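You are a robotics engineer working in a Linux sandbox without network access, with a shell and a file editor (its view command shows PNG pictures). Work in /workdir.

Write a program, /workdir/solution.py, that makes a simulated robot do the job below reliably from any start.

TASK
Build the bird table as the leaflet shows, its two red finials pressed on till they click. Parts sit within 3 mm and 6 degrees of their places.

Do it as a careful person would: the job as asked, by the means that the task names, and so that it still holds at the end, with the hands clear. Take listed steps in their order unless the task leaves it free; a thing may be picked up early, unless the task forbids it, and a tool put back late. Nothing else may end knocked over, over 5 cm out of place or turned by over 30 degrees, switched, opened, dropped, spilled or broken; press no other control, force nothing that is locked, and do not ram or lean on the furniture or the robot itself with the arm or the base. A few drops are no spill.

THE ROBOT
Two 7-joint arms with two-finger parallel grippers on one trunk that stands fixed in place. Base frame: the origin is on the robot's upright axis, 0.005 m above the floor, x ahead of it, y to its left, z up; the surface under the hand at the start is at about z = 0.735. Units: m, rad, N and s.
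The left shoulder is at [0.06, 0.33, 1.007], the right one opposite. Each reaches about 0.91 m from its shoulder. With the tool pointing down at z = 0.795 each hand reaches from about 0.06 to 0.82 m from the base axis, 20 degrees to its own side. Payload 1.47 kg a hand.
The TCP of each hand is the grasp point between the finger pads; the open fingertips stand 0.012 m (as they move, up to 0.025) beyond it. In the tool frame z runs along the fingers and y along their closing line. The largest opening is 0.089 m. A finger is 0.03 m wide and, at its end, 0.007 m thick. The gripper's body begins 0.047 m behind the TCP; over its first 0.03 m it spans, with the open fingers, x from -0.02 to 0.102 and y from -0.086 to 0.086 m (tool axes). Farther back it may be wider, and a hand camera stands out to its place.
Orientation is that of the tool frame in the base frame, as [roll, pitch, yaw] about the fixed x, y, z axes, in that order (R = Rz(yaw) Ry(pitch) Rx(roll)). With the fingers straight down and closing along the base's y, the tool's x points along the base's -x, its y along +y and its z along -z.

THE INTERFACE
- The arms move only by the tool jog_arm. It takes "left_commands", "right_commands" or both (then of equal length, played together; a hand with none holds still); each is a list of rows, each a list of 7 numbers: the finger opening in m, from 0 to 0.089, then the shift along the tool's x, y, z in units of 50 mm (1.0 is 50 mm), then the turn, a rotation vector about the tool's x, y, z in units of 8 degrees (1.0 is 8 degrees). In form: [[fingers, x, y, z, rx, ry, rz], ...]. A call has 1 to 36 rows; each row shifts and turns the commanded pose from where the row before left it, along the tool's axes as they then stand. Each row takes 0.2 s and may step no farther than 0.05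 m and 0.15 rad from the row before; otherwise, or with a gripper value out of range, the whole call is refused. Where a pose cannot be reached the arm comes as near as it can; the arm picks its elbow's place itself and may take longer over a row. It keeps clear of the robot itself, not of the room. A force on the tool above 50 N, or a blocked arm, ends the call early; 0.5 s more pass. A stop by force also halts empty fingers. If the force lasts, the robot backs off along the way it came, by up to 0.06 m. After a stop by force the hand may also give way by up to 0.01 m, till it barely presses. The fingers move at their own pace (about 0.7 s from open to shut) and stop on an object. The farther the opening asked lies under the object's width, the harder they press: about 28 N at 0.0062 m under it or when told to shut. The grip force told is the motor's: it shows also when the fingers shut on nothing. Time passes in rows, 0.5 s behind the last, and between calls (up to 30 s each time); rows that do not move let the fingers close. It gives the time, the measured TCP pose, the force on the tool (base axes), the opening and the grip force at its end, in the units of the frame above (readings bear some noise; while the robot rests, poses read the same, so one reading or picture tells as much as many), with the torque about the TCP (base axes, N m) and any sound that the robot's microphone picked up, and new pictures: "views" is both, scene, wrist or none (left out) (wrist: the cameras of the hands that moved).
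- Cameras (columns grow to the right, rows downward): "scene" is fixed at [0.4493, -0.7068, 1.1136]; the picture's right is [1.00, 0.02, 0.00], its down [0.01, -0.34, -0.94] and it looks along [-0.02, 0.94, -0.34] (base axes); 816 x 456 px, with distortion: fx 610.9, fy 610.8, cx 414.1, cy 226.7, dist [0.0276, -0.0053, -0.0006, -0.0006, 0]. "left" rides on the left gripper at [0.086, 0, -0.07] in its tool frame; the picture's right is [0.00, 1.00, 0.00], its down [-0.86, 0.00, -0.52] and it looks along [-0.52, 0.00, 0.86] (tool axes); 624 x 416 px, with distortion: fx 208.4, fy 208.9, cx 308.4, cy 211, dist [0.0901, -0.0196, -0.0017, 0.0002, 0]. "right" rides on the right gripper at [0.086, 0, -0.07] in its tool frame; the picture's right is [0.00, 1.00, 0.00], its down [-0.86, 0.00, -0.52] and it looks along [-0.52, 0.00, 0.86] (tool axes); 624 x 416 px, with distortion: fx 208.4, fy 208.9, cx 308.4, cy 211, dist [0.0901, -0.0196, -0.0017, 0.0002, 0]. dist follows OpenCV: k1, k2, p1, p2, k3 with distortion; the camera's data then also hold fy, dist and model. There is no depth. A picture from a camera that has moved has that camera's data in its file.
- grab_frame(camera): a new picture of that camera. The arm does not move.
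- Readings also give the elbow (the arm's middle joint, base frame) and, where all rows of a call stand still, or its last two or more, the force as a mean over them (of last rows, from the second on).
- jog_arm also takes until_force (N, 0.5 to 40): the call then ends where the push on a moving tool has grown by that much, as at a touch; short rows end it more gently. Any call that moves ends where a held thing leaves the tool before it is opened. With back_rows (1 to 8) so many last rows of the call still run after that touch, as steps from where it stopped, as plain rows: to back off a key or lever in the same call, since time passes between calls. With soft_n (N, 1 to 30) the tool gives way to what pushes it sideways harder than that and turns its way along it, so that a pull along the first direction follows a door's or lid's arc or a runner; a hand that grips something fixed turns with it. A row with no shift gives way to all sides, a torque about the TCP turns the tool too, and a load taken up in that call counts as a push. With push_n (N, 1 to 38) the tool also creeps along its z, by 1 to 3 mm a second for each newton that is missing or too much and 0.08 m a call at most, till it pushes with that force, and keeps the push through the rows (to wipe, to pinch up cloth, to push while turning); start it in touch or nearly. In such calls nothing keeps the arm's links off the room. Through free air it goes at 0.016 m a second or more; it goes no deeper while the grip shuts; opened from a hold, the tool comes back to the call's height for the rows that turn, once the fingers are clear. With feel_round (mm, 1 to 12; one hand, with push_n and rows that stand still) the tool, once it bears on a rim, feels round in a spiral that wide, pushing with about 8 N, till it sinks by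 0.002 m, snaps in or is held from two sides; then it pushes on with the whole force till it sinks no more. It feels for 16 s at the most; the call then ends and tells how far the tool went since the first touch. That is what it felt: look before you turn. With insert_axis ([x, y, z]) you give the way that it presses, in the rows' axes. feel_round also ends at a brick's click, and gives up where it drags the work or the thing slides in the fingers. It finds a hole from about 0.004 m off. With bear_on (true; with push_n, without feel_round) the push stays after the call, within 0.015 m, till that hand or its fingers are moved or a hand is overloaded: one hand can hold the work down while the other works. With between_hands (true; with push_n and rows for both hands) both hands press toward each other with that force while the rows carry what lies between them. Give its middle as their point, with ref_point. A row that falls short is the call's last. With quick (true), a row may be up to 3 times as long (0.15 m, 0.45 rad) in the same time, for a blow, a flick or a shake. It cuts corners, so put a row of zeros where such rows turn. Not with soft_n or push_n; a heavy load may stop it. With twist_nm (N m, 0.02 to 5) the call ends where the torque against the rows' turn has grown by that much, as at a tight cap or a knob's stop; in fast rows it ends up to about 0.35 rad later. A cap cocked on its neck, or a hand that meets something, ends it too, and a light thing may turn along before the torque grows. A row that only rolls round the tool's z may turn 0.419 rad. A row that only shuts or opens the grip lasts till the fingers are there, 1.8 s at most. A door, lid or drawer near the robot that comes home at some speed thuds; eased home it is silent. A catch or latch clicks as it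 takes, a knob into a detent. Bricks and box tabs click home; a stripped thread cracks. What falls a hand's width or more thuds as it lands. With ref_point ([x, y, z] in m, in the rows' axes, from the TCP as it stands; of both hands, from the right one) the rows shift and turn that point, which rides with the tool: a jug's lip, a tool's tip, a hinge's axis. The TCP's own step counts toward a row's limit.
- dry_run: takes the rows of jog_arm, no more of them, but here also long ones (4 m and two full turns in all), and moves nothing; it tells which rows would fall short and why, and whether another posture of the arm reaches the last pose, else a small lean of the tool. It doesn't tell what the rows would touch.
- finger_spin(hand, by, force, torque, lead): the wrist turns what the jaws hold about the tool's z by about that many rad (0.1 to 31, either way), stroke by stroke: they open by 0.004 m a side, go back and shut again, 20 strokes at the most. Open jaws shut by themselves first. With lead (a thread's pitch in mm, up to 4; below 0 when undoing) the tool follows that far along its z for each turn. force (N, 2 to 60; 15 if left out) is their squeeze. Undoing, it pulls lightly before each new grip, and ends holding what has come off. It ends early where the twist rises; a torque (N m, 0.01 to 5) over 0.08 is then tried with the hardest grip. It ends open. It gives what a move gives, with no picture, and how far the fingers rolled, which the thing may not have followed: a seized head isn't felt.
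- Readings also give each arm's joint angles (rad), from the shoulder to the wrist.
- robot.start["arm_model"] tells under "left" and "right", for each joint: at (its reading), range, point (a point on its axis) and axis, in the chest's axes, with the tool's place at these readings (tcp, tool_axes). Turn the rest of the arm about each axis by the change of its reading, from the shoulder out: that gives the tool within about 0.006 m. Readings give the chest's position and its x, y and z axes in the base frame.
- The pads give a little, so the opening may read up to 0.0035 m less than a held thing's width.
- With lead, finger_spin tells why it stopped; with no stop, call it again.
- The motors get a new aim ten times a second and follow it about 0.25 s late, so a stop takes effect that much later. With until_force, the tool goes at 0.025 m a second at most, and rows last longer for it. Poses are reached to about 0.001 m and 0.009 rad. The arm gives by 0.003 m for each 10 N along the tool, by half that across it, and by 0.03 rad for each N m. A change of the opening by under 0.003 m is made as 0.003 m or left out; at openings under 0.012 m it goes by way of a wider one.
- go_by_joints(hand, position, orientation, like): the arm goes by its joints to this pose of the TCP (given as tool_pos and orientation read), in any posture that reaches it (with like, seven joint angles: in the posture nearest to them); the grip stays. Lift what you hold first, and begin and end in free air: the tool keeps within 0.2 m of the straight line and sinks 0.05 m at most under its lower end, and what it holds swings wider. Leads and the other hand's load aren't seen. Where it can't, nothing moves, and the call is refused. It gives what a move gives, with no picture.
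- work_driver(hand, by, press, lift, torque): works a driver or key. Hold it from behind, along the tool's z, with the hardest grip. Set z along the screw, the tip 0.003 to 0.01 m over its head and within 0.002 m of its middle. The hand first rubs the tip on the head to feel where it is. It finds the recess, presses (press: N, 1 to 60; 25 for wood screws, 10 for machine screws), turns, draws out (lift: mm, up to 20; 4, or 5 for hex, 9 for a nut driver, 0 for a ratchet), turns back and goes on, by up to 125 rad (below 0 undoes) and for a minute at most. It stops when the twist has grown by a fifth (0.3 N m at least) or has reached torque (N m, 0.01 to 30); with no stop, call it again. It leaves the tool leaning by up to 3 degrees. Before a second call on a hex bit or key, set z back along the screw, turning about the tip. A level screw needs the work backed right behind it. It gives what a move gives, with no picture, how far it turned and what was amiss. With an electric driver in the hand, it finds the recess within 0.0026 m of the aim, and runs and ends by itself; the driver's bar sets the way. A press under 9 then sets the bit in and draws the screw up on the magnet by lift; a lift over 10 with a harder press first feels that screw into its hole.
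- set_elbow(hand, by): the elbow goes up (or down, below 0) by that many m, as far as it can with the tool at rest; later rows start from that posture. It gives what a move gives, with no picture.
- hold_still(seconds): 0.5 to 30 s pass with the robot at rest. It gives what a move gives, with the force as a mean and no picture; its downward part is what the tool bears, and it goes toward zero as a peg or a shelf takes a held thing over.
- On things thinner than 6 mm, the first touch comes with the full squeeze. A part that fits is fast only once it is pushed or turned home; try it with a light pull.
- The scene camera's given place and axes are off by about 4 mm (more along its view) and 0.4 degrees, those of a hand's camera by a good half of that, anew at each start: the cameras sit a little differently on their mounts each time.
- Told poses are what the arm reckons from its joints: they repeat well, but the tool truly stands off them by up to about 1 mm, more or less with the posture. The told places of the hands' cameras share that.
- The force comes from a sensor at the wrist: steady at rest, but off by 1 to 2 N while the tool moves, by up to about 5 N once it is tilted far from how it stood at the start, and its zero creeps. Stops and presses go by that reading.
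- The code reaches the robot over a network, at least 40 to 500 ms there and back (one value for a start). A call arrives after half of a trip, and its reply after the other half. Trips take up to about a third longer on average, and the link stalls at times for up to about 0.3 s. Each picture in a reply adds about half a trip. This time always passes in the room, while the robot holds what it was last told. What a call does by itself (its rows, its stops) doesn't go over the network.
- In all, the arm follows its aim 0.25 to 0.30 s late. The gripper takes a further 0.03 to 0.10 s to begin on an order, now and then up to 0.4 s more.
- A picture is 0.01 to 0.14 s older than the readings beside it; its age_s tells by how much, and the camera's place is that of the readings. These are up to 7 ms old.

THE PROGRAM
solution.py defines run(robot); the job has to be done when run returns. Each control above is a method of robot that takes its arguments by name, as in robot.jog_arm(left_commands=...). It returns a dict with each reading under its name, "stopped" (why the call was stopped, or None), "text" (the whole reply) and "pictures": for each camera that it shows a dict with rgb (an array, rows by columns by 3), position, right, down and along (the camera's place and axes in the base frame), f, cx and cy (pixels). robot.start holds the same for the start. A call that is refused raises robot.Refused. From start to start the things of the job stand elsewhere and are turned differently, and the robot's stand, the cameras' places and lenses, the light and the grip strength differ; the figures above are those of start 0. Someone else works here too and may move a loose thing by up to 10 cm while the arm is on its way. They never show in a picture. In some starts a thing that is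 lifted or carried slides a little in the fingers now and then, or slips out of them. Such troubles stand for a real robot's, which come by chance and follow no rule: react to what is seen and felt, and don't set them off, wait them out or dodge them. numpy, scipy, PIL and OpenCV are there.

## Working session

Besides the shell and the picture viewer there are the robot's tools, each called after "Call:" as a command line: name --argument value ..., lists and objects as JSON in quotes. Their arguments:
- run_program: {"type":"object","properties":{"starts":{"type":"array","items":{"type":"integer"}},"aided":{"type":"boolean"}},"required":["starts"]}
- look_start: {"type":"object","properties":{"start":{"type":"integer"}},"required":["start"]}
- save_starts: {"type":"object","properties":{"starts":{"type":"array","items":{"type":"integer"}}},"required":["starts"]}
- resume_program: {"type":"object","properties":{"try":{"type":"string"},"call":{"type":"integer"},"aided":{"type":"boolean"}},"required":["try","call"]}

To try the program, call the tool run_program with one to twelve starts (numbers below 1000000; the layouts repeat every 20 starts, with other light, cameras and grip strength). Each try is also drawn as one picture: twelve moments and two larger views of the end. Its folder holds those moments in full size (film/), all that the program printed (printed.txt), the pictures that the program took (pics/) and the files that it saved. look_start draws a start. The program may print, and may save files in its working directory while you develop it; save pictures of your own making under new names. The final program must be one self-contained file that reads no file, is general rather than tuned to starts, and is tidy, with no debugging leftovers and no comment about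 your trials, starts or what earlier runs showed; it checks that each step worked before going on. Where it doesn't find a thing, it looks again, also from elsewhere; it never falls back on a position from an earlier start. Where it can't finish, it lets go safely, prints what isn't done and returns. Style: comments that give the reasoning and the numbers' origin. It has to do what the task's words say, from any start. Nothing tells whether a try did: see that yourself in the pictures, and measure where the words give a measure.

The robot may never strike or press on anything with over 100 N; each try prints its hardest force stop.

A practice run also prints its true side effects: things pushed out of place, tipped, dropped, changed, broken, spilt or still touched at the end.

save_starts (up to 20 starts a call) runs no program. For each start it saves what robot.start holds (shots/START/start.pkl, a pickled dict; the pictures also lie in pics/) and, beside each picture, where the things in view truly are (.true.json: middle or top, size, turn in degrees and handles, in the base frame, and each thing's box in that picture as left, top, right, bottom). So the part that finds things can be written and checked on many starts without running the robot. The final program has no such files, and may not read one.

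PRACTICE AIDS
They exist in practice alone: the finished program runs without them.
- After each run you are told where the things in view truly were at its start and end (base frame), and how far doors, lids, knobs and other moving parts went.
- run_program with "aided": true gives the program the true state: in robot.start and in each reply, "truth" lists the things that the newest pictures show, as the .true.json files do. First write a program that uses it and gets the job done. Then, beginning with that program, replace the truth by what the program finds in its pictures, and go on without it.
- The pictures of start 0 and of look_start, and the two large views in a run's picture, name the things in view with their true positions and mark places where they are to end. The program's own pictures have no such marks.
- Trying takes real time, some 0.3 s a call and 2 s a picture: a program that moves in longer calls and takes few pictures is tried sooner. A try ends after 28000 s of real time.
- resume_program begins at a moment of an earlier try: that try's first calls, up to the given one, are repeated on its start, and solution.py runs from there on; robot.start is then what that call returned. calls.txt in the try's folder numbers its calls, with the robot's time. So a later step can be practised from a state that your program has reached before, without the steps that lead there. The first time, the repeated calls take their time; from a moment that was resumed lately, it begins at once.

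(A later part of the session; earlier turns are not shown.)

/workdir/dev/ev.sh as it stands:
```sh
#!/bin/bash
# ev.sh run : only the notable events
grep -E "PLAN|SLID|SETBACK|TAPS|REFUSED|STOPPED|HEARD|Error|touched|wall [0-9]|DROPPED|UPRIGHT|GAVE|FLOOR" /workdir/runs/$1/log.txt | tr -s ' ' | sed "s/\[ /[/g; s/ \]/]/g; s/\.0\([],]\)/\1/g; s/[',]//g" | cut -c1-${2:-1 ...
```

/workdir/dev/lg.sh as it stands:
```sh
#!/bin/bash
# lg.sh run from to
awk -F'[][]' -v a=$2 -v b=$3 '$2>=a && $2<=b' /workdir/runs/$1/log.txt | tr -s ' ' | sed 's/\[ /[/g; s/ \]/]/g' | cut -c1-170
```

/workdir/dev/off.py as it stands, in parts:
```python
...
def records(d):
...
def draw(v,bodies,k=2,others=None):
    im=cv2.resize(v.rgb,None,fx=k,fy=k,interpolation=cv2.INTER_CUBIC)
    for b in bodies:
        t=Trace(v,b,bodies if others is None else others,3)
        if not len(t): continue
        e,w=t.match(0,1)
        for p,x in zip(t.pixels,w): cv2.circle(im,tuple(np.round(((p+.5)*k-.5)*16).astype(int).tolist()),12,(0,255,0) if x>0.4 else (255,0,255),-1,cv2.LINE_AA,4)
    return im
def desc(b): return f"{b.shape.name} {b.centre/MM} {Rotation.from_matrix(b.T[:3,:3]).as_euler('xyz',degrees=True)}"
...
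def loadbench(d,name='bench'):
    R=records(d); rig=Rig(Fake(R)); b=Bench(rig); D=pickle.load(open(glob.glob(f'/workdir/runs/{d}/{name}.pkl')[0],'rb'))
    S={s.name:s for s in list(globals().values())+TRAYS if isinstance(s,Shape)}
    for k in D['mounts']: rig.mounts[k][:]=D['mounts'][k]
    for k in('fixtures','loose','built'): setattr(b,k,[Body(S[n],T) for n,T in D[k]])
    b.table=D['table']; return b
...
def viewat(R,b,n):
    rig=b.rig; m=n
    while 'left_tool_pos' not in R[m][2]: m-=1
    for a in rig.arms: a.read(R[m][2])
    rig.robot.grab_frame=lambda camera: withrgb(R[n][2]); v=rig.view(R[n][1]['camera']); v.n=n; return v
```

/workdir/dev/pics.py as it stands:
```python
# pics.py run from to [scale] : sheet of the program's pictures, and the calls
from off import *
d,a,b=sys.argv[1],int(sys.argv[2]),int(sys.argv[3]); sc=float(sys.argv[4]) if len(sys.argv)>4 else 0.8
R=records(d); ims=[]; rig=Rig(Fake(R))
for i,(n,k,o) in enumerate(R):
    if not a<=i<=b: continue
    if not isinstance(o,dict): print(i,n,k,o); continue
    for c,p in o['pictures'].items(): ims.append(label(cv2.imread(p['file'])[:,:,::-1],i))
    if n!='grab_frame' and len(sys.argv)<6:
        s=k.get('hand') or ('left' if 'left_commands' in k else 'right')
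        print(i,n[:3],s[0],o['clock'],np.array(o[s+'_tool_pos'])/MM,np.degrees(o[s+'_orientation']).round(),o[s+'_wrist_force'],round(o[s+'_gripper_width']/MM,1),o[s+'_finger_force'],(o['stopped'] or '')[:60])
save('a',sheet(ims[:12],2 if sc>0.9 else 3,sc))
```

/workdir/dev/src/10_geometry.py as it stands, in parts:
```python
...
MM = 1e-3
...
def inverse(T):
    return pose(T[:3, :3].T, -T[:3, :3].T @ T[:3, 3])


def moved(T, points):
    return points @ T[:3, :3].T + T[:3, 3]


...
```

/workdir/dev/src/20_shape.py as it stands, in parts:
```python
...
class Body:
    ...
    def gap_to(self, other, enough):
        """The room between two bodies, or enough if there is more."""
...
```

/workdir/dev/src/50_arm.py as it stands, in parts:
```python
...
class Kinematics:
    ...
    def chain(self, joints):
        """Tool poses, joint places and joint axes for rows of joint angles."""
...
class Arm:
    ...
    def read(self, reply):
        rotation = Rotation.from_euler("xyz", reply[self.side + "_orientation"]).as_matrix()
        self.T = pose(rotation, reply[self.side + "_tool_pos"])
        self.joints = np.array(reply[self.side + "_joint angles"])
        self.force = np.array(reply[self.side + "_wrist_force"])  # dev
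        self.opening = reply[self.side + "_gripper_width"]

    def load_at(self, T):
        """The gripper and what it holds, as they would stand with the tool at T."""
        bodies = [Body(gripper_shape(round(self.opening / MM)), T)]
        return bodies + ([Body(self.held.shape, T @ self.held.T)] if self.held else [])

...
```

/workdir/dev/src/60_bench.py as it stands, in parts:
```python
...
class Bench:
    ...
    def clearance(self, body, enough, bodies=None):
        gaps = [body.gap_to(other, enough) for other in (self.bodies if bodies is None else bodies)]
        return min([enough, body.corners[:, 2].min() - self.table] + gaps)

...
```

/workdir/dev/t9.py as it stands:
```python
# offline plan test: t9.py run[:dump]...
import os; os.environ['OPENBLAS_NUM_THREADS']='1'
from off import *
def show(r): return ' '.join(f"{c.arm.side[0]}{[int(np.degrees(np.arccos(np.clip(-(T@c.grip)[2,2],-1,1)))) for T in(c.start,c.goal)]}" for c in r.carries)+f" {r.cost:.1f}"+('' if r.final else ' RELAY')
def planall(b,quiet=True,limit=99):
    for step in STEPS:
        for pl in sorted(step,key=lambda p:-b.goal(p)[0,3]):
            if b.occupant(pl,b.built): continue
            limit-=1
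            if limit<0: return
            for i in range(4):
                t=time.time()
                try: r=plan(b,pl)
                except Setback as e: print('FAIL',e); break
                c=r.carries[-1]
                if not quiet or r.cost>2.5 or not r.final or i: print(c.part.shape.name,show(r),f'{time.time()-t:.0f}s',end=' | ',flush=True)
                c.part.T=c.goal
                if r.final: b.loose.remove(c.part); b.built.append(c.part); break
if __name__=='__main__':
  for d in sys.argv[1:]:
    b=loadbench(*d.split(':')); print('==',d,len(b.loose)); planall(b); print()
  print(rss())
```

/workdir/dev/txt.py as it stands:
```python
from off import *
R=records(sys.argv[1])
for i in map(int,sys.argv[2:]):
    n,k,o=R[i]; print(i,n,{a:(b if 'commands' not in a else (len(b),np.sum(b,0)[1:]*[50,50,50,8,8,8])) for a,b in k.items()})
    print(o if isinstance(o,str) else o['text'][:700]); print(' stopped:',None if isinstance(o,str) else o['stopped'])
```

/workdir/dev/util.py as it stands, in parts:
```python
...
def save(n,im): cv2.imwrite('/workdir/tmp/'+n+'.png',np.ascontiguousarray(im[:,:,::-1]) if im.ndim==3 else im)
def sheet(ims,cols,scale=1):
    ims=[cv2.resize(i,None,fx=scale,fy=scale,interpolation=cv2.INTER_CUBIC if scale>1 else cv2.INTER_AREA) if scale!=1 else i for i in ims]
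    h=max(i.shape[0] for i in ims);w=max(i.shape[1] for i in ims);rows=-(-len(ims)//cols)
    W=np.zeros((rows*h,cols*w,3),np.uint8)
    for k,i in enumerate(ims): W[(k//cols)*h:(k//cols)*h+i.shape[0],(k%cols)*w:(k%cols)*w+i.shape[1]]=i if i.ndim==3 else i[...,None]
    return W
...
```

View /workdir/tmp/a.png

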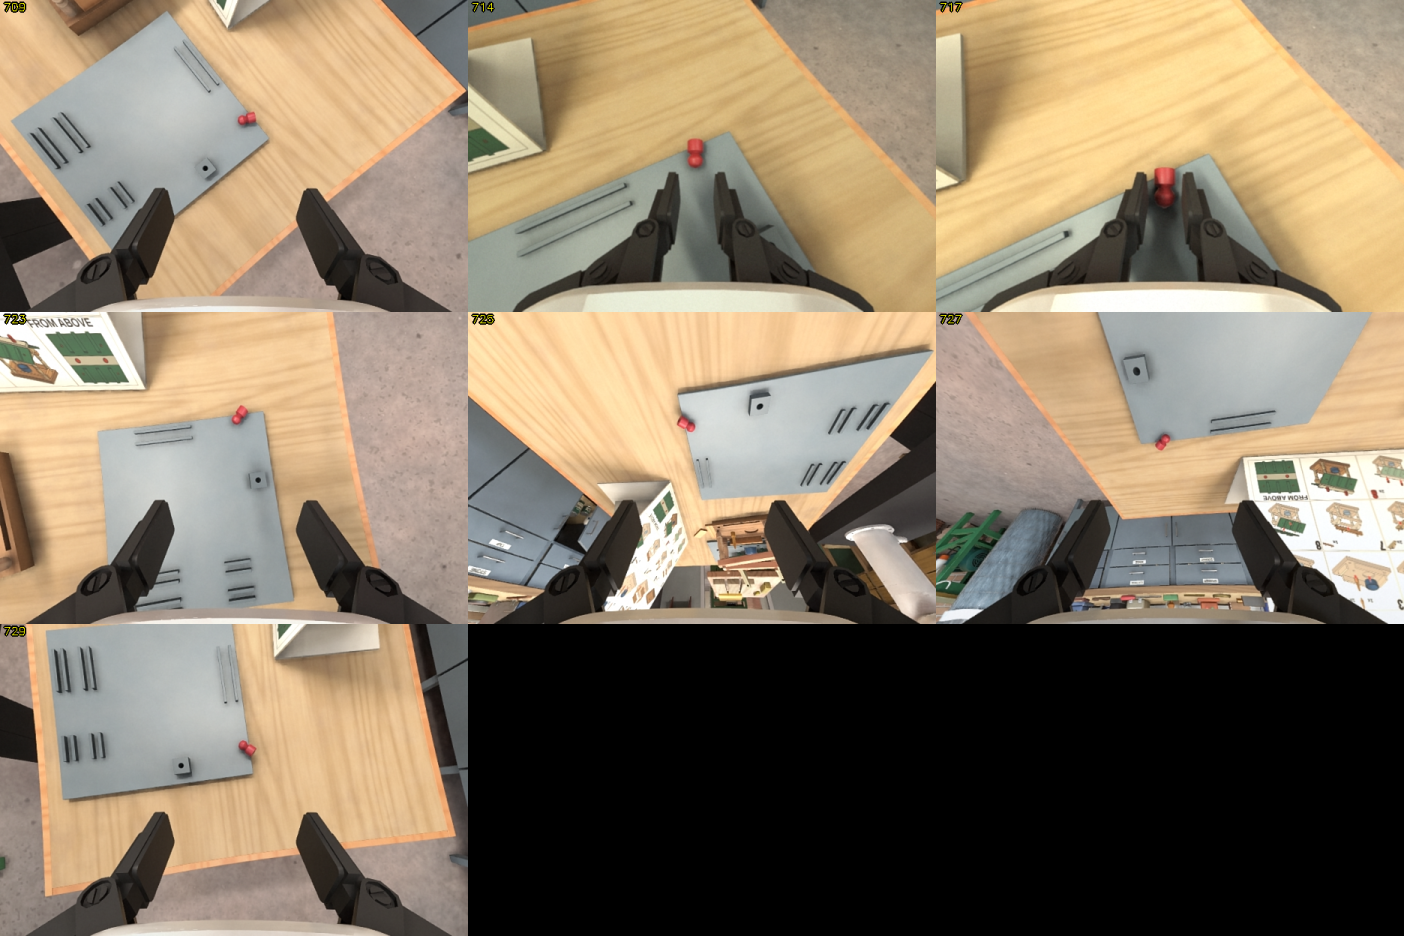

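```bash
cd /workdir/dev; python txt.py 017_start73 712 721 | cut -c1-900; ls ../runs/017_start73/*.pkl | tail -22 | xargs -n1 basename | tr '\n' ' '; cat > t17.py <<'EOF'
from t9 import *
d,n,name=sys.argv[1],int(sys.argv[2]),sys.argv[3]
R=records(d); b=loadbench(d,name); side=R[n][1]['hand']; arm=b.rig.arms[side=='right']
m=n-1
while 'left_tool_pos' not in R[m][2]: m-=1
arm.read(R[m][2]); q0=arm.joints; q1=np.array(R[n][2][side+'_joint angles']); print(q0,q1,np.array(R[n][1]['like']))
T,P,A=arm.kinematics.chain(np.linspace(q0,q1,21))
for t,p in zip(T,P): print((t[:3,3]/MM).round(),t[:3,2].round(2),round(b.clearance(arm.load_at(t)[0],0.2,b.built)/MM),'wrist',(p[5]/MM).round(),'elbow',(p[3]/MM).round())
print((moved(inverse(T[0]),P[0])/MM).round())
EOF
python t17.py 017_start73 721 regroup709
```

```text
712 go_by_joints {'hand': 'left', 'position': [0.6298000902287038, -0.055776303386534096, 0.8586494907866651], 'orientation': [3.141592653589793, -0.8666509383326291, -0.24243308559092913], 'like': [0.6300389793765117, 0.582421015067458, -0.06174948506941066, 1.7595649198202723, -1.7008049438093482, 0.2337103202978254, 1.9526850999599428]}
clock: 1524.0
left_tool_pos: [0.6299, -0.0564, 0.859]
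left_orientation: [3.14, -0.871, -0.238]
left_wrist_force: [0.6, 0.6, -0.9]
left_moment: [-0.06, -0.06, -0.08]
left_gripper_width: 0.027
left_finger_force: 0.0
left_joint angles: [0.628, 0.583, -0.056, 1.759, -1.709, 0.243, 1.963]
left_elbow: [0.2279, 0.2119, 1.2229]
right_tool_pos: [0.3302, -0.5496, 1.0696]
right_orientation: [3.14, 0.003, -1.567]
right_wrist_force: [-0.3, 0.0, 0.2]
right_moment: [-0.01, -0.01, 0.03]
right_gripper_width: 0.0889
right_finger_force: 0.1
right_joint angles: [-0.688, -0.442, 0.003, 2.171, 0.002, 1.415, 0.883]
right_elbow: [-0.0, -0.2809, 1.2939]
chest position: [-0.0, 0.0001, 1.007]
chest axes: [[1.0, 0.0, 0
 stopped: None
721 go_by_joints {'hand': 'left', 'position': [0.33, 0.55, 1.07], 'orientation': [3.141592653589793, 0.0, 1.5707963267948966], 'like': [-0.6881618880422554, -0.44243406658668044, 0.0037610773481012425, 2.171417924526409, 0.0015776772247078508, 1.413406613223513, 0.8854874236480742]}
clock: 1537.4
left_tool_pos: [0.3297, 0.5499, 1.0702]
left_orientation: [-3.14, -0.002, 1.571]
left_wrist_force: [0.9, 0.5, -0.6]
left_moment: [-0.04, 0.12, 0.01]
left_gripper_width: 0.027
left_finger_force: 0.0
left_joint angles: [-0.684, -0.443, 0.002, 2.173, -0.002, 1.414, 0.89]
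left_elbow: [-0.0009, 0.2802, 1.2941]
right_tool_pos: [0.3303, -0.5495, 1.0696]
right_orientation: [3.14, 0.003, -1.567]
right_wrist_force: [-0.7, 0.5, -0.2]
right_moment: [-0.08, -0.07, 0.02]
right_gripper_width: 0.0889
right_finger_force: 0.1
right_joint angles: [-0.688, -0.442, 0.003, 2.171, 0.002, 1.415, 0.883]
right_elbow: [-0.0, -0.2809, 1.2939]
chest position: [-0.0001, 0.0001, 1.007]
chest axes: [[1.0, 0.0
 stopped: None
bench7.pkl bench8.pkl bench9.pkl rec.pkl regroup123.pkl regroup316.pkl regroup522.pkl regroup542.pkl regroup561.pkl regroup581.pkl regroup599.pkl regroup657.pkl regroup673.pkl regroup691.pkl regroup709.pkl regroup741.pkl regroup772.pkl regroup804.pkl regroup824.pkl regroup848.pkl regroup867.pkl stuck.pkl [ 0.61  0.69 -0.02  1.71 -1.93  0.27  2.17] [-0.68 -0.44  0.    2.17 -0.    1.41  0.89] [-0.69 -0.44  0.    2.17  0.    1.41  0.89]
[630. -56. 808.] [ 0.74 -0.19 -0.64] 50 wrist [ 489.   44. 1000.] elbow [ 247.  202. 1200.]
[664.  -9. 840.] [ 0.78 -0.09 -0.61] 62 wrist [ 502.   74. 1023.] elbow [ 245.  220. 1213.]
[692.  43. 870.] [ 0.81  0.02 -0.59] 64 wrist [ 512.  106. 1045.] elbow [ 241.  238. 1224.]
[712.  98. 898.] [ 0.81  0.13 -0.58] 57 wrist [ 519.  138. 1066.] elbow [ 235.  255. 1235.]
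[724. 156. 924.] [ 0.79  0.24 -0.57] 45 wrist [ 524.  170. 1087.] elbow [ 227.  270. 1246.]
[727. 214. 947.] [ 0.75  0.34 -0.57] 35 wrist [ 524.  202. 1107.] elbow [ 217.  285. 1256.]
[723. 272. 968.] [ 0.69  0.43 -0.58] 22 wrist [ 522.  234. 1126.] elbow [ 206.  298. 1264.]
[711. 327. 987.] [ 0.62  0.51 -0.6 ] 22 wrist [ 517.  265. 1145.] elbow [ 193.  310. 1272.]
[ 693.  379. 1002.] [ 0.54  0.57 -0.62] 27 wrist [ 509.  295. 1163.] elbow [ 179.  320. 1280.]
[ 668.  427. 1015.] [ 0.45  0.61 -0.65] 55 wrist [ 499.  324. 1181.] elbow [ 164.  328. 1286.]
[ 639.  468. 1026.] [ 0.36  0.63 -0.69] 75 wrist [ 486.  351. 1198.] elbow [ 148.  334. 1291.]
[ 606.  504. 1034.] [ 0.27  0.63 -0.73] 92 wrist [ 470.  376. 1213.] elbow [ 131.  338. 1296.]
[ 571.  533. 1041.] [ 0.18  0.61 -0.77] 94 wrist [ 453.  400. 1228.] elbow [ 114.  340. 1299.]
[ 535.  555. 1046.] [ 0.1   0.57 -0.81] 118 wrist [ 434.  421. 1243.] elbow [  98.  339. 1302.]
[ 498.  570. 1050.] [ 0.04  0.51 -0.86] 147 wrist [ 413.  440. 1256.] elbow [  81.  337. 1304.]
[ 463.  579. 1053.] [-0.01  0.45 -0.9 ] 162 wrist [ 391.  457. 1268.] elbow [  65.  332. 1305.]
[ 430.  582. 1055.] [-0.04  0.36 -0.93] 167 wrist [ 368.  471. 1280.] elbow [  49.  325. 1304.]
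[ 400.  580. 1058.] [-0.06  0.28 -0.96] 174 wrist [ 344.  483. 1290.] elbow [  35.  317. 1303.]
[ 373.  574. 1061.] [-0.06  0.18 -0.98] 183 wrist [ 320.  491. 1300.] elbow [  22.  306. 1301.]
[ 349.  563. 1065.] [-0.04  0.09 -1.  ] 200 wrist [ 296.  498. 1309.] elbow [  10.  294. 1298.]
[ 330.  550. 1069.] [-0.  0. -1.] 200 wrist [ 272.  502. 1316.] elbow [  -0.  281. 1294.]
[[-264. -236. -623.]
 [-264. -236. -623.]
 [  21. -170. -635.]
 [  20. -156. -584.]
 [  43.  -62. -247.]
 [  43.  -62. -247.]
 [   0.    0. -150.]]
```

```bash
cd /workdir/dev; ./ev.sh 017_start74 110 | grep -v "TAPS.* 1 " | grep -vE "PLAN.*True [0-2]\." | head -20;  ./ev.sh 017_start76 110 | grep -v "TAPS.* 1 " | grep -vE "PLAN.*True [0-2]\."; echo 72;  ./ev.sh 017_start72 110 ; cat > t16.py <<'EOF'
from t9 import *
d=sys.argv[1]; R=records(d); b=loadbench(d,'stuck')
x=b.loose[0]; print(desc(x),sorted((round(x.gap_to(o,0.1)/MM,1),o.shape.name) for o in b.bodies if o is not x)[:2])
V=[viewat(R,b,n) for n in range(len(R)-11,len(R)) if R[n][0]=='grab_frame']
save('a',sheet([draw(v,[x],1) for v in V],2,1))
EOF
python t16.py 017_start74
```

```text
[187] TAPS post 2 0.5
[289] PLAN wall plate True 3.6 (right [1 0] [80 0 30])
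[380] PLAN roof panel True 6.2 (left [30 1] [-56 1 40])
[447] PLAN finial False 12.6 (right [2 3] [22 0 30])
[464] PLAN finial False 7.0 (right [48 45] [-22 0 32])
[473] REFUSED go_by_joints it found no way there; nothing moved
[510] HEARD snap
[511] SETBACK no way was found to bring a finial to its place
[521] SETBACK no way was found to bring a finial to its place
[529] SETBACK no way was found to bring a finial to its place
[537] SETBACK no way was found to bring a finial to its place
[545] SETBACK no way was found to bring a finial to its place
[553] SETBACK no way was found to bring a finial to its place
[561] SETBACK no way was found to bring a finial to its place
[569] SETBACK no way was found to bring a finial to its place
[577] SETBACK no way was found to bring a finial to its place
[585] SETBACK no way was found to bring a finial to its place
[594] wall 2171 in calls 1651 cpu 330
[60] TAPS short slat 4 -0.1
[88] TAPS short slat 2 -0.4
[116] TAPS long slat 2 -0.2
[167] TAPS apple peg 2 0.0
[216] TAPS post 2 1.4
[324] STOPPED stopped in row 4 (left hand): the held thing left the tool; the commanded pose is now the measur
[324] SETBACK the wall plate slipped out of the fingers
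[334] PLAN wall plate True 7.3 (right [1 44] [-45 23 8]) (left [45 0] [-0 0 28])
[382] in hand 0.25 [-0.06 -0. 0. -0.32 -0.32 -0.13] loose 0.69 [-0.55 0.19 7.64 0.11 -0.28 0.09] SLID
[432] TAPS ridge beam 2 -1.9
[482] PLAN ridge cap False 4.8 (left [4 0] [-78 0 29])
[491] STOPPED stopped in row 1 (left hand): the held thing left the tool; the commanded pose is now the measur
[491] SETBACK the ridge cap slipped out of the fingers
[492] STOPPED stopped (left hand): the held thing left the tool; the commanded pose is now the measured one
[521] PLAN finial False 6.5 (right [47 45] [-22 0 32])
[532] REFUSED go_by_joints it found no way there; nothing moved
[563] TAPS finial 2 2.3
[574] HEARD snap
[575] PLAN finial True 9.5 (right [4 46] [-20 0 -2]) (left [46 0] [-0 0 45])
[616] HEARD snap
[618] wall 2465 in calls 2039 cpu 244
72
[44] DROPPED short slat
[53] PLAN short slat True 0.5 (left [1 0] [-0 0 37])
[70] TAPS short slat 1 -0.5
[76] PLAN short slat True 7.8 (right [1 44] [-36 24 15]) (left [45 0] [-0 0 37])
[109] TAPS short slat 2 -0.1
[126] DROPPED long slat
[135] PLAN long slat True 0.5 (left [0 0] [-0 0 37])
[151] TAPS long slat 1 -0.1
[157] PLAN long slat True 0.5 (left [5 0] [-0 0 37])
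[173] TAPS long slat 1 -0.0
[194] DROPPED apple peg
[203] PLAN apple peg True 8.0 (right [4 46] [22 0 -0]) (left [46 0] [-0 0 51])
[233] TAPS apple peg 1 -0.1
[250] DROPPED seed dish
[260] PLAN seed dish True 0.4 (left [0 0] [-0 0 34])
[277] TAPS seed dish 1 -0.2
[296] HEARD thud
[296] DROPPED post
[305] PLAN post True 0.4 (left [0 0] [-0 0 93])
[321] TAPS post 1 0.2
[327] PLAN post True 0.4 (left [0 0] [-0 0 93])
[346] TAPS post 1 -0.2
[352] PLAN post True 0.9 (left [14 14] [-3 0 93])
[370] TAPS post 1 0.0
[376] PLAN post True 6.0 (right [45 44] [-21 0 87])
[399] TAPS post 2 0.6
[406] wall 1365 in calls 1082 cpu 146
finial [ 594.81 -406.46  761.61] [ -92.12   82.68 -147.6 ] [(np.float64(-5.7), 'tray of roof parts'), (100.0, 'apple peg')]
```

View /workdir/tmp/a.png

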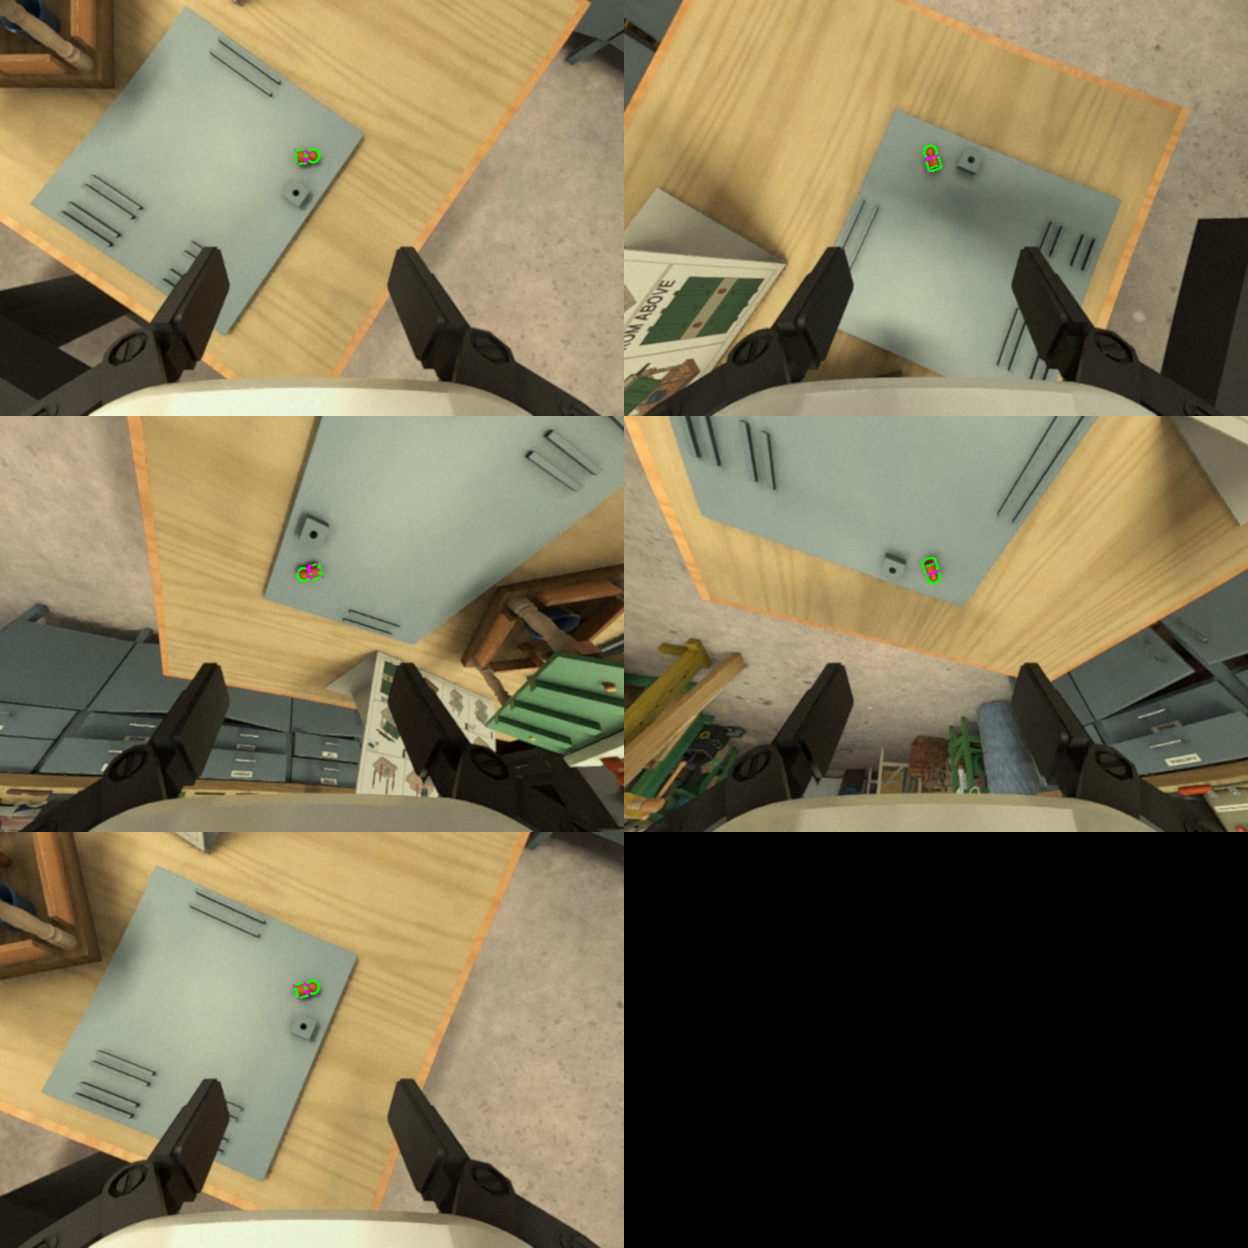

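```bash
cd /workdir/dev; ./lg.sh 017_start76 482 521 | grep -v built | cut -c1-140; python pics.py 017_start76 488 500 0.75; python txt.py 017_start76 491 | grep -vE "^(right|chest)" | cut -c1-400
```

```text
[482] floor [0.26 0.06 -0. -0.01 0. -0.03] 0.39 11.9
[482] SITS roof panel [0.73 0.32 0.35 0.69 0.73 0.73 0.73] 1.9 0.7 [-0.51 -0.35 0.27]
[482] PLAN ridge cap False 4.8 ('left', [4, 0], [-78.0, 0.0, 29.0])
[485] confirm 0.37 [1.22 -1.16 -0.03] rival 0.38 9
[488] confirm 0.38 [-0.02 -0.15 -1.01] rival 0.41 6
[489] gripped 0.7 [-0.17 0.16 0.99 0.08 0.16 -0.14] [-0.1 0.1 0.3]
[491] STOPPED stopped in row 1 (left hand): the held thing left the tool; the commanded pose is now the measured one
[491] SETBACK the ridge cap slipped out of the fingers
[492] STOPPED stopped (left hand): the held thing left the tool; the commanded pose is now the measured one
[499] floor [-0.12 -0.27 -0.04 -0. 0. -0.15] 0.76 2.6
[499] SITS ridge cap [0. 0. 0. 0. 0. 0. 0.] 0.0 0.0 [0. -0. 0.]
[499] found 1 0.72 ridge cap [677.22 550.88 746.97] [9.02 -3.68 111.48]
[499] PLAN ridge cap True 1.9 ('left', [9, 0], [-0.0, 0.0, 27.0])
[502] confirm 0.91 [-1.2 0.08 0.12] rival 0.94 1
[505] confirm 0.87 [0.18 0.13 0.66] rival 0.8 1
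[506] gripped -0.0 [0.31 -0.63 -0.55 0.15 0.22 -0.14] [0.1 0.2 0.]
[511] in hand 0.82 [0.28 0.74 0.01 -0.09 0.26 -0.07] loose 0.86 [0.01 0.73 0.71 -0.07 -0. -0.08] 
[511] floor [0.02 0.27 0.17 0.02 0. -0.08] 0.74 1.3
[513] in hand 0.69 [-0.21 -0.33 -0. -0.03 0.07 -0.12] loose 0.7 [-0.64 -0.22 0.6 -0.05 -0.74 0.04] 
[513] floor [0.09 -0.04 0.26 0.02 -0. -0.01] 0.71 1.4
[513] mates 1 [0. 0. 0. 0. 0. 0.]
[515] down 3.0 [0.31 -0.09 -0.74] [-0.2 0.4 0.5]
[515] TAPS ridge cap 1 -0.7
[521] floor [0.16 0.13 -0.18 0.01 -0.01 -0.04] 0.54 5.8
[521] SITS ridge cap [0.75 0.1 0.29 0.34 0.74 0.74 0.75] 1.8 1.3 [0.07 -0.11 -0.76]
[521] PLAN finial False 6.5 ('right', [47, 45], [-22.0, 0.0, 32.0])
489 jog l 1004.3 [649.7 620.7 771.2] [176.  -3. 103.] [-0.1, 0.1, 0.3] 36.7 27.6 
490 jog l 1005.8 [648.1 618.9 800.5] [176.  -3. 103.] [-0.4, 0.3, -0.4] 36.7 27.7 
491 jog l 1007.4 [648.7 619.3 823.5] [176.  -3. 103.] [-0.3, 0.4, 0.1] 25.7 0.0 stopped in row 1 (left hand): the held thing left the tool; 
492 go_ l 1008.5 [646.9 620.9 822. ] [177.  -3. 103.] [-1.0, 0.7, -0.6] 28.3 0.0 stopped (left hand): the held thing left the tool; the comma
493 go_ l 1010.6 [599.9 640.2 955.1] [180.  15. 162.] [-0.5, 0.5, -0.1] 28.3 0.1 
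494 jog l 1012.3 [599.9 640.1 955.8] [180.  15. 161.] [-0.3, 0.5, 0.0] 88.8 0.1 
496 go_ l 1018.7 [634.2 570.7 955.8] [ 180.   15. -109.] [-0.4, 0.5, -0.3] 88.8 0.1 
498 go_ l 1021.8 [536.9 661.4 924.1] [-180.  -35.  -18.] [-0.7, 1.0, 0.0] 88.8 0.0 
500 jog l 1025.9 [537.3 661.3 924.3] [180. -35. -19.] [-0.6, 1.1, 0.0] 45.6 0.0 
491 jog_arm {'left_commands': (1, array([  1.  ,   1.38, -22.33,   0.  ,   0.  ,   0.  ]))}
clock: 1007.4
left_tool_pos: [0.6487, 0.6193, 0.8235]
left_orientation: [3.079, -0.045, 1.798]
left_wrist_force: [-0.3, 0.4, 0.1]
left_moment: [-0.06, -0.04, 0.0]
left_gripper_width: 0.0257
left_finger_force: 0.0
left_joint angles: [-0.41, 0.731, -0.051, 1.429, 0.003, 0.909, 1.347]
left_elbow: [0.2741, 0.4259, 1.1901]
left joints allow a turn about the tool's z of: [4.887, -2.094]
c
 stopped: stopped in row 1 (left hand): the held thing left the tool; the commanded pose is now the measured one
```

```bash
cd /workdir/runs; for r in 72 73 74 76; do grep SITS 017_start$r/log.txt | tr -s ' ' | sed 's/\[ /[/g; s/ \]/]/g; s/SITS//' | grep -v "\] 0.0 0.0" | head -24 | awk '{printf "%s\n",$0}' | cut -c1-100; done | awk 'NR%1==0' | head -90
```

```text
[53]  short slat [0.09 0.33 0.17 0.19 0.28 0.06 0.09] 2.5 7.7 [-0.11 0.06 7.39]
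[53]  short slat [0.25 0.33 0.32 0.23 0.24 0.25 0.25] 3.6 7.1 [0.41 1.23 6.22]
[76]  short slat [0.77 0.48 0.57 0.65 0.76 0.73 0.71] 1.6 0.7 [0.09 -0.11 -0.45]
[115]  short slat [0.69 0.46 0.54 0.52 0.46 0.65 0.61] 1.6 0.7 [-0. 0.08 -0.49]
[135]  long slat [0.22 0.41 0.25 0.24 0.41 0.23 0.22] 4.0 8.3 [-0.61 -0.31 8.24]
[135]  long slat [0.1 0.34 0.17 0.21 0.35 0.16 0.19] 3.0 7.2 [-0.19 1.1 7.12]
[157]  long slat [0.83 0.56 0.82 0.65 0.81 0.84 0.8] 1.6 0.2 [0.03 -0.01 0.13]
[179]  long slat [0.78 0.43 0.76 0.75 0.52 0.78 0.76] 1.6 0.4 [0.08 -0.26 -0.16]
[203]  apple peg [0.07 0.13 0.08 0.04 0.07 0.08 0.08] 2.2 2.8 [1.56 -1.73 1.14]
[239]  apple peg [0.63 0.29 0.3 0.4 0.63 0.61 0.59] 1.9 0.7 [0.28 0.1 -0.57]
[260]  seed dish [0.05 0.08 0.06 0.04 0.1 0.07] 0.7 0.9 [0.49 0.55 0.44]
[283]  seed dish [0.85 0.85 0.55 0.76 0.65 0.66] 1.6 1.0 [0.05 -0.72 0.52]
[305]  post [0.09 0.1 0.13 0.06 0.1 0.12 0.09] 0.8 2.5 [1.21 -0.32 1.17]
[305]  post [0.08 0.14 0.1 0.09 0.1 0.11 0.08] 2.7 4.2 [-0.35 3.46 0.55]
[305]  post [0.11 0.19 0.09 0.08 0.09 0.11 0.11] 1.3 3.3 [1.61 0.81 0.59]
[305]  post [0.08 0.14 0.11 0.12 0.11 0.09 0.12] 3.5 6.3 [-1.61 2.96 -2.32]
[327]  post [0.51 0.37 0.21 0.3 0.36 0.49 0.51] 1.9 1.6 [0.43 0.88 -0.08]
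[352]  post [0.53 0.38 0.33 0.27 0.43 0.53 0.46] 1.9 0.5 [-0.05 0.3 0.08]
[376]  post [0.62 0.36 0.45 0.35 0.55 0.62 0.62] 1.9 0.5 [0.01 -0.01 0.48]
[405]  post [0.61 0.26 0.31 0.23 0.39 0.6 0.62] 1.8 0.7 [-0.03 -0.33 0.19]
[54]  short slat [0.69 0.47 0.6 0.64 0.71 0.61 0.68] 1.6 1.1 [0.24 -0.4 -0.87]
[82]  short slat [0.67 0.47 0.55 0.52 0.68 0.63 0.61] 1.6 1.4 [-0.02 -0.07 -0.99]
[105]  long slat [0.73 0.51 0.63 0.5 0.46 0.75 0.73] 1.6 1.2 [0.15 -0.05 -0.71]
[123]  long slat [0.03 0.34 0.15 0.02 0.31 0.05 0.06] 1.0 7.9 [-0.01 0.18 7.78]
[123]  long slat [0.79 0.48 0.62 0.62 0.67 0.67 0.62] 0.8 1.2 [-0.63 -0.23 0.21]
[151]  long slat [0.76 0.46 0.76 0.74 0.76 0.76 0.75] 1.6 1.0 [-0.03 0.38 -0.68]
[174]  apple peg [0.65 0.27 0.33 0.29 0.64 0.61 0.63] 1.9 0.6 [-0.12 0.09 -0.56]
[196]  seed dish [0.82 0.83 0.71 0.56 0.67 0.62] 1.6 0.6 [0.02 0.17 0.24]
[223]  post [0.43 0.36 0.34 0.22 0.32 0.36 0.42] 1.9 0.7 [-0.17 -0.09 0.28]
[250]  post [0.56 0.32 0.39 0.25 0.39 0.56 0.56] 1.9 0.7 [-0.22 0.37 -0.02]
[274]  post [0.56 0.37 0.31 0.34 0.46 0.54 0.5] 2.0 0.5 [0.1 -0.35 -0.24]
[296]  post [0.6 0.37 0.25 0.34 0.6 0.59 0.6] 2.0 0.8 [0.46 -0.35 -0.08]
[316]  wall plate [0.11 0.09 0.13 0.05 0.09 0.1 0.14] 0.6 1.9 [-0.19 0.14 0.8]
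[316]  wall plate [0.17 0.12 0.15 0.11 0.15 0.13 0.14] 1.7 0.7 [-0.16 -0.64 -0.05]
[338]  wall plate [0.75 0.21 0.28 0.36 0.75 0.74 0.75] 1.6 1.0 [-0.06 -0.27 -0.88]
[360]  wall plate [0.79 0.19 0.37 0.34 0.78 0.78 0.79] 1.6 0.8 [0.05 0.12 -0.38]
[383]  gable [0.61 0.32 0.59 0.6 0.6 0.6 0.61] 2.0 0.9 [0.14 -0.22 -0.41]
[405]  gable [0.67 0.28 0.67 0.65 0.66 0.67 0.66] 2.0 1.4 [0.61 -0.73 -0.81]
[437]  ridge beam [0.71 0.27 0.32 0.4 0.7 0.72 0.7] 1.8 1.2 [0.28 0.24 -0.86]
[459]  roof panel [0.7 0.3 0.33 0.37 0.7 0.7 0.7] 1.9 0.4 [-0.11 -0.25 -0.01]
[481]  roof panel [0.69 0.25 0.35 0.31 0.69 0.69 0.69] 1.9 0.9 [0.18 -0.69 -0.11]
[503]  ridge cap [0.85 0.24 0.37 0.4 0.85 0.85 0.85] 1.8 1.3 [-0.06 0.47 -0.84]
[631]  finial [0.74 0.35 0.42 0.28 0.75 0.53 0.5] 2.0 1.2 [0.15 -0.27 1.13]
[691]  finial [0.05 0.08 0.05 0.07 0.05 0.07 0.05] 0.7 2.0 [0.48 0.23 -1.96]
[53]  short slat [0.75 0.45 0.66 0.66 0.73 0.69 0.75] 1.6 0.5 [0.01 -0.18 -0.41]
[76]  short slat [0.66 0.43 0.54 0.54 0.65 0.6 0.63] 1.6 0.4 [-0.15 0.2 -0.14]
[98]  long slat [0.77 0.42 0.76 0.64 0.76 0.76 0.77] 1.6 0.3 [0.12 0.07 -0.06]
[121]  long slat [0.72 0.4 0.64 0.52 0.4 0.69 0.71] 1.6 0.5 [0.04 -0.2 -0.16]
[145]  apple peg [0.72 0.23 0.27 0.26 0.72 0.71 0.71] 1.9 0.5 [0.16 0.19 -0.32]
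[167]  seed dish [0.82 0.83 0.73 0.58 0.68 0.68] 1.6 1.1 [-0.49 -0.14 0.67]
[193]  post [0.56 0.39 0.23 0.16 0.54 0.58 0.55] 2.0 0.6 [-0.11 -0.42 0.24]
[218]  post [0.49 0.38 0.45 0.26 0.43 0.5 0.41] 1.9 0.4 [0.12 0.06 0.2]
[242]  post [0.55 0.37 0.34 0.45 0.44 0.54 0.55] 2.0 0.9 [-0.43 0.44 0.01]
[265]  post [0.4 0.32 0.21 0.32 0.36 0.35 0.41] 1.9 0.5 [0.05 -0.2 -0.19]
[289]  wall plate [0.84 0.16 0.33 0.32 0.83 0.84 0.84] 1.6 0.5 [-0.26 0.03 -0.13]
[311]  wall plate [0.77 0.12 0.23 0.33 0.77 0.76 0.77] 1.4 0.8 [0.33 0.28 -0.12]
[335]  gable [0.71 0.35 0.7 0.71 0.71 0.71 0.71] 2.0 0.5 [-0.28 -0.09 0.18]
[358]  gable [0.72 0.32 0.71 0.71 0.72 0.71 0.72] 2.0 1.1 [0.84 0.53 -0.39]
[380]  ridge beam [0.66 0.25 0.36 0.32 0.66 0.66 0.66] 1.8 0.4 [-0.24 -0.12 -0.05]
[403]  roof panel [0.66 0.22 0.24 0.28 0.46 0.66 0.66] 1.8 0.7 [0.38 -0.11 -0.]
[425]  roof panel [0.66 0.3 0.3 0.32 0.66 0.66 0.66] 1.9 0.7 [0.18 -0.56 -0.12]
[447]  ridge cap [0.83 0.22 0.37 0.48 0.84 0.84 0.84] 1.7 1.0 [0.66 -0.48 -0.19]
[504]  finial [0.75 0.36 0.32 0.45 0.75 0.55 0.57] 2.0 1.6 [0.32 -0.44 1.46]
[66]  short slat [0.74 0.55 0.56 0.63 0.53 0.7 0.67] 1.6 1.3 [0.09 -0.17 -1.14]
[94]  short slat [0.8 0.47 0.67 0.67 0.8 0.74 0.74] 1.6 0.9 [-0.19 0.45 -0.61]
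[122]  long slat [0.82 0.5 0.7 0.7 0.6 0.82 0.82] 1.6 0.4 [0.22 0.06 -0.16]
[144]  long slat [0.83 0.54 0.63 0.6 0.5 0.82 0.82] 1.6 1.4 [0.05 -0.24 -0.97]
[173]  apple peg [0.63 0.27 0.22 0.21 0.63 0.64 0.62] 1.9 0.7 [0.42 0.27 -0.35]
[195]  seed dish [0.84 0.83 0.62 0.78 0.58 0.78] 1.6 1.5 [0.53 -0.92 0.29]
[222]  post [0.66 0.36 0.29 0.35 0.49 0.53 0.65] 1.9 0.5 [0.17 0.06 0.4]
[246]  post [0.63 0.41 0.34 0.38 0.43 0.62 0.62] 1.9 0.4 [-0.01 -0.09 0.26]
[270]  post [0.65 0.31 0.31 0.34 0.43 0.63 0.64] 2.0 0.4 [0.25 0.11 -0.04]
[293]  post [0.65 0.38 0.32 0.32 0.45 0.65 0.65] 1.9 0.8 [-0.13 0.41 -0.58]
[316]  wall plate [0.86 0.18 0.36 0.35 0.85 0.86 0.85] 1.6 0.6 [-0.05 -0.06 -0.34]
[334]  wall plate [0.11 0.14 0.11 0.11 0.15 0.13 0.13] 0.5 4.3 [2.88 -1.35 -0.2]
[334]  wall plate [0.71 0.18 0.3 0.22 0.69 0.7 0.71] 1.2 1.1 [-0.75 -0.17 -0.2]
[367]  wall plate [0.84 0.17 0.34 0.37 0.84 0.84 0.85] 1.5 0.6 [0.24 0.29 -0.41]
[390]  gable [0.73 0.35 0.72 0.7 0.72 0.72 0.71] 2.0 0.7 [0.44 -0.32 0.01]
[412]  gable [0.69 0.35 0.7 0.66 0.68 0.69 0.67] 2.0 0.8 [-0.3 0.43 -0.43]
[438]  ridge beam [0.77 0.26 0.36 0.38 0.76 0.76 0.76] 1.8 0.9 [-0.05 -0.15 -0.37]
[460]  roof panel [0.71 0.26 0.37 0.34 0.71 0.71 0.71] 1.9 0.7 [-0.2 -0.5 0.12]
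[482]  roof panel [0.73 0.32 0.35 0.69 0.73 0.73 0.73] 1.9 0.7 [-0.51 -0.35 0.27]
[521]  ridge cap [0.75 0.1 0.29 0.34 0.74 0.74 0.75] 1.8 1.3 [0.07 -0.11 -0.76]
[569]  finial [0.78 0.39 0.25 0.47 0.77 0.56 0.55] 2.0 1.4 [0.3 -0.08 1.32]
[610]  finial [0.78 0.41 0.49 0.27 0.76 0.54 0.55] 2.0 1.5 [0.12 0.46 1.45]
```

```bash
cd /workdir && wc -l dev/src/*.py && cat dev/mk.sh && ls runs | tail -30
```

```text
    89 dev/src/10_geometry.py
   275 dev/src/20_shape.py
   189 dev/src/25_kit.py
   158 dev/src/30_view.py
    96 dev/src/35_fit.py
   151 dev/src/40_search.py
   202 dev/src/50_arm.py
   315 dev/src/60_bench.py
   254 dev/src/70_plan.py
   365 dev/src/80_build.py
  2094 total
#!/bin/bash
# dev build: sources + optional extra script + recorder
cd /workdir/dev; (echo "import os; os.environ['OPENBLAS_NUM_THREADS']='1'"; cat src/*.py "$@" rec.py) > ../solution.py; python -m pyflakes ../solution.py 2>/dev/null; python -c "import ast;ast.parse(open('../solution.py').read())"
011_start47
011_start48
011_start49
011_start50
011_start51
011_start52
012_start60
012_start62
012_start63
012_start64
012_start65
012_start66
012_start67
012_start68
012_start69
012_start70
012_start71
012_start72
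013_start63
014_start63
015_start72
016_start72
017_start62
017_start64
017_start67
017_start70
017_start72
017_start73
017_start74
017_start76
```

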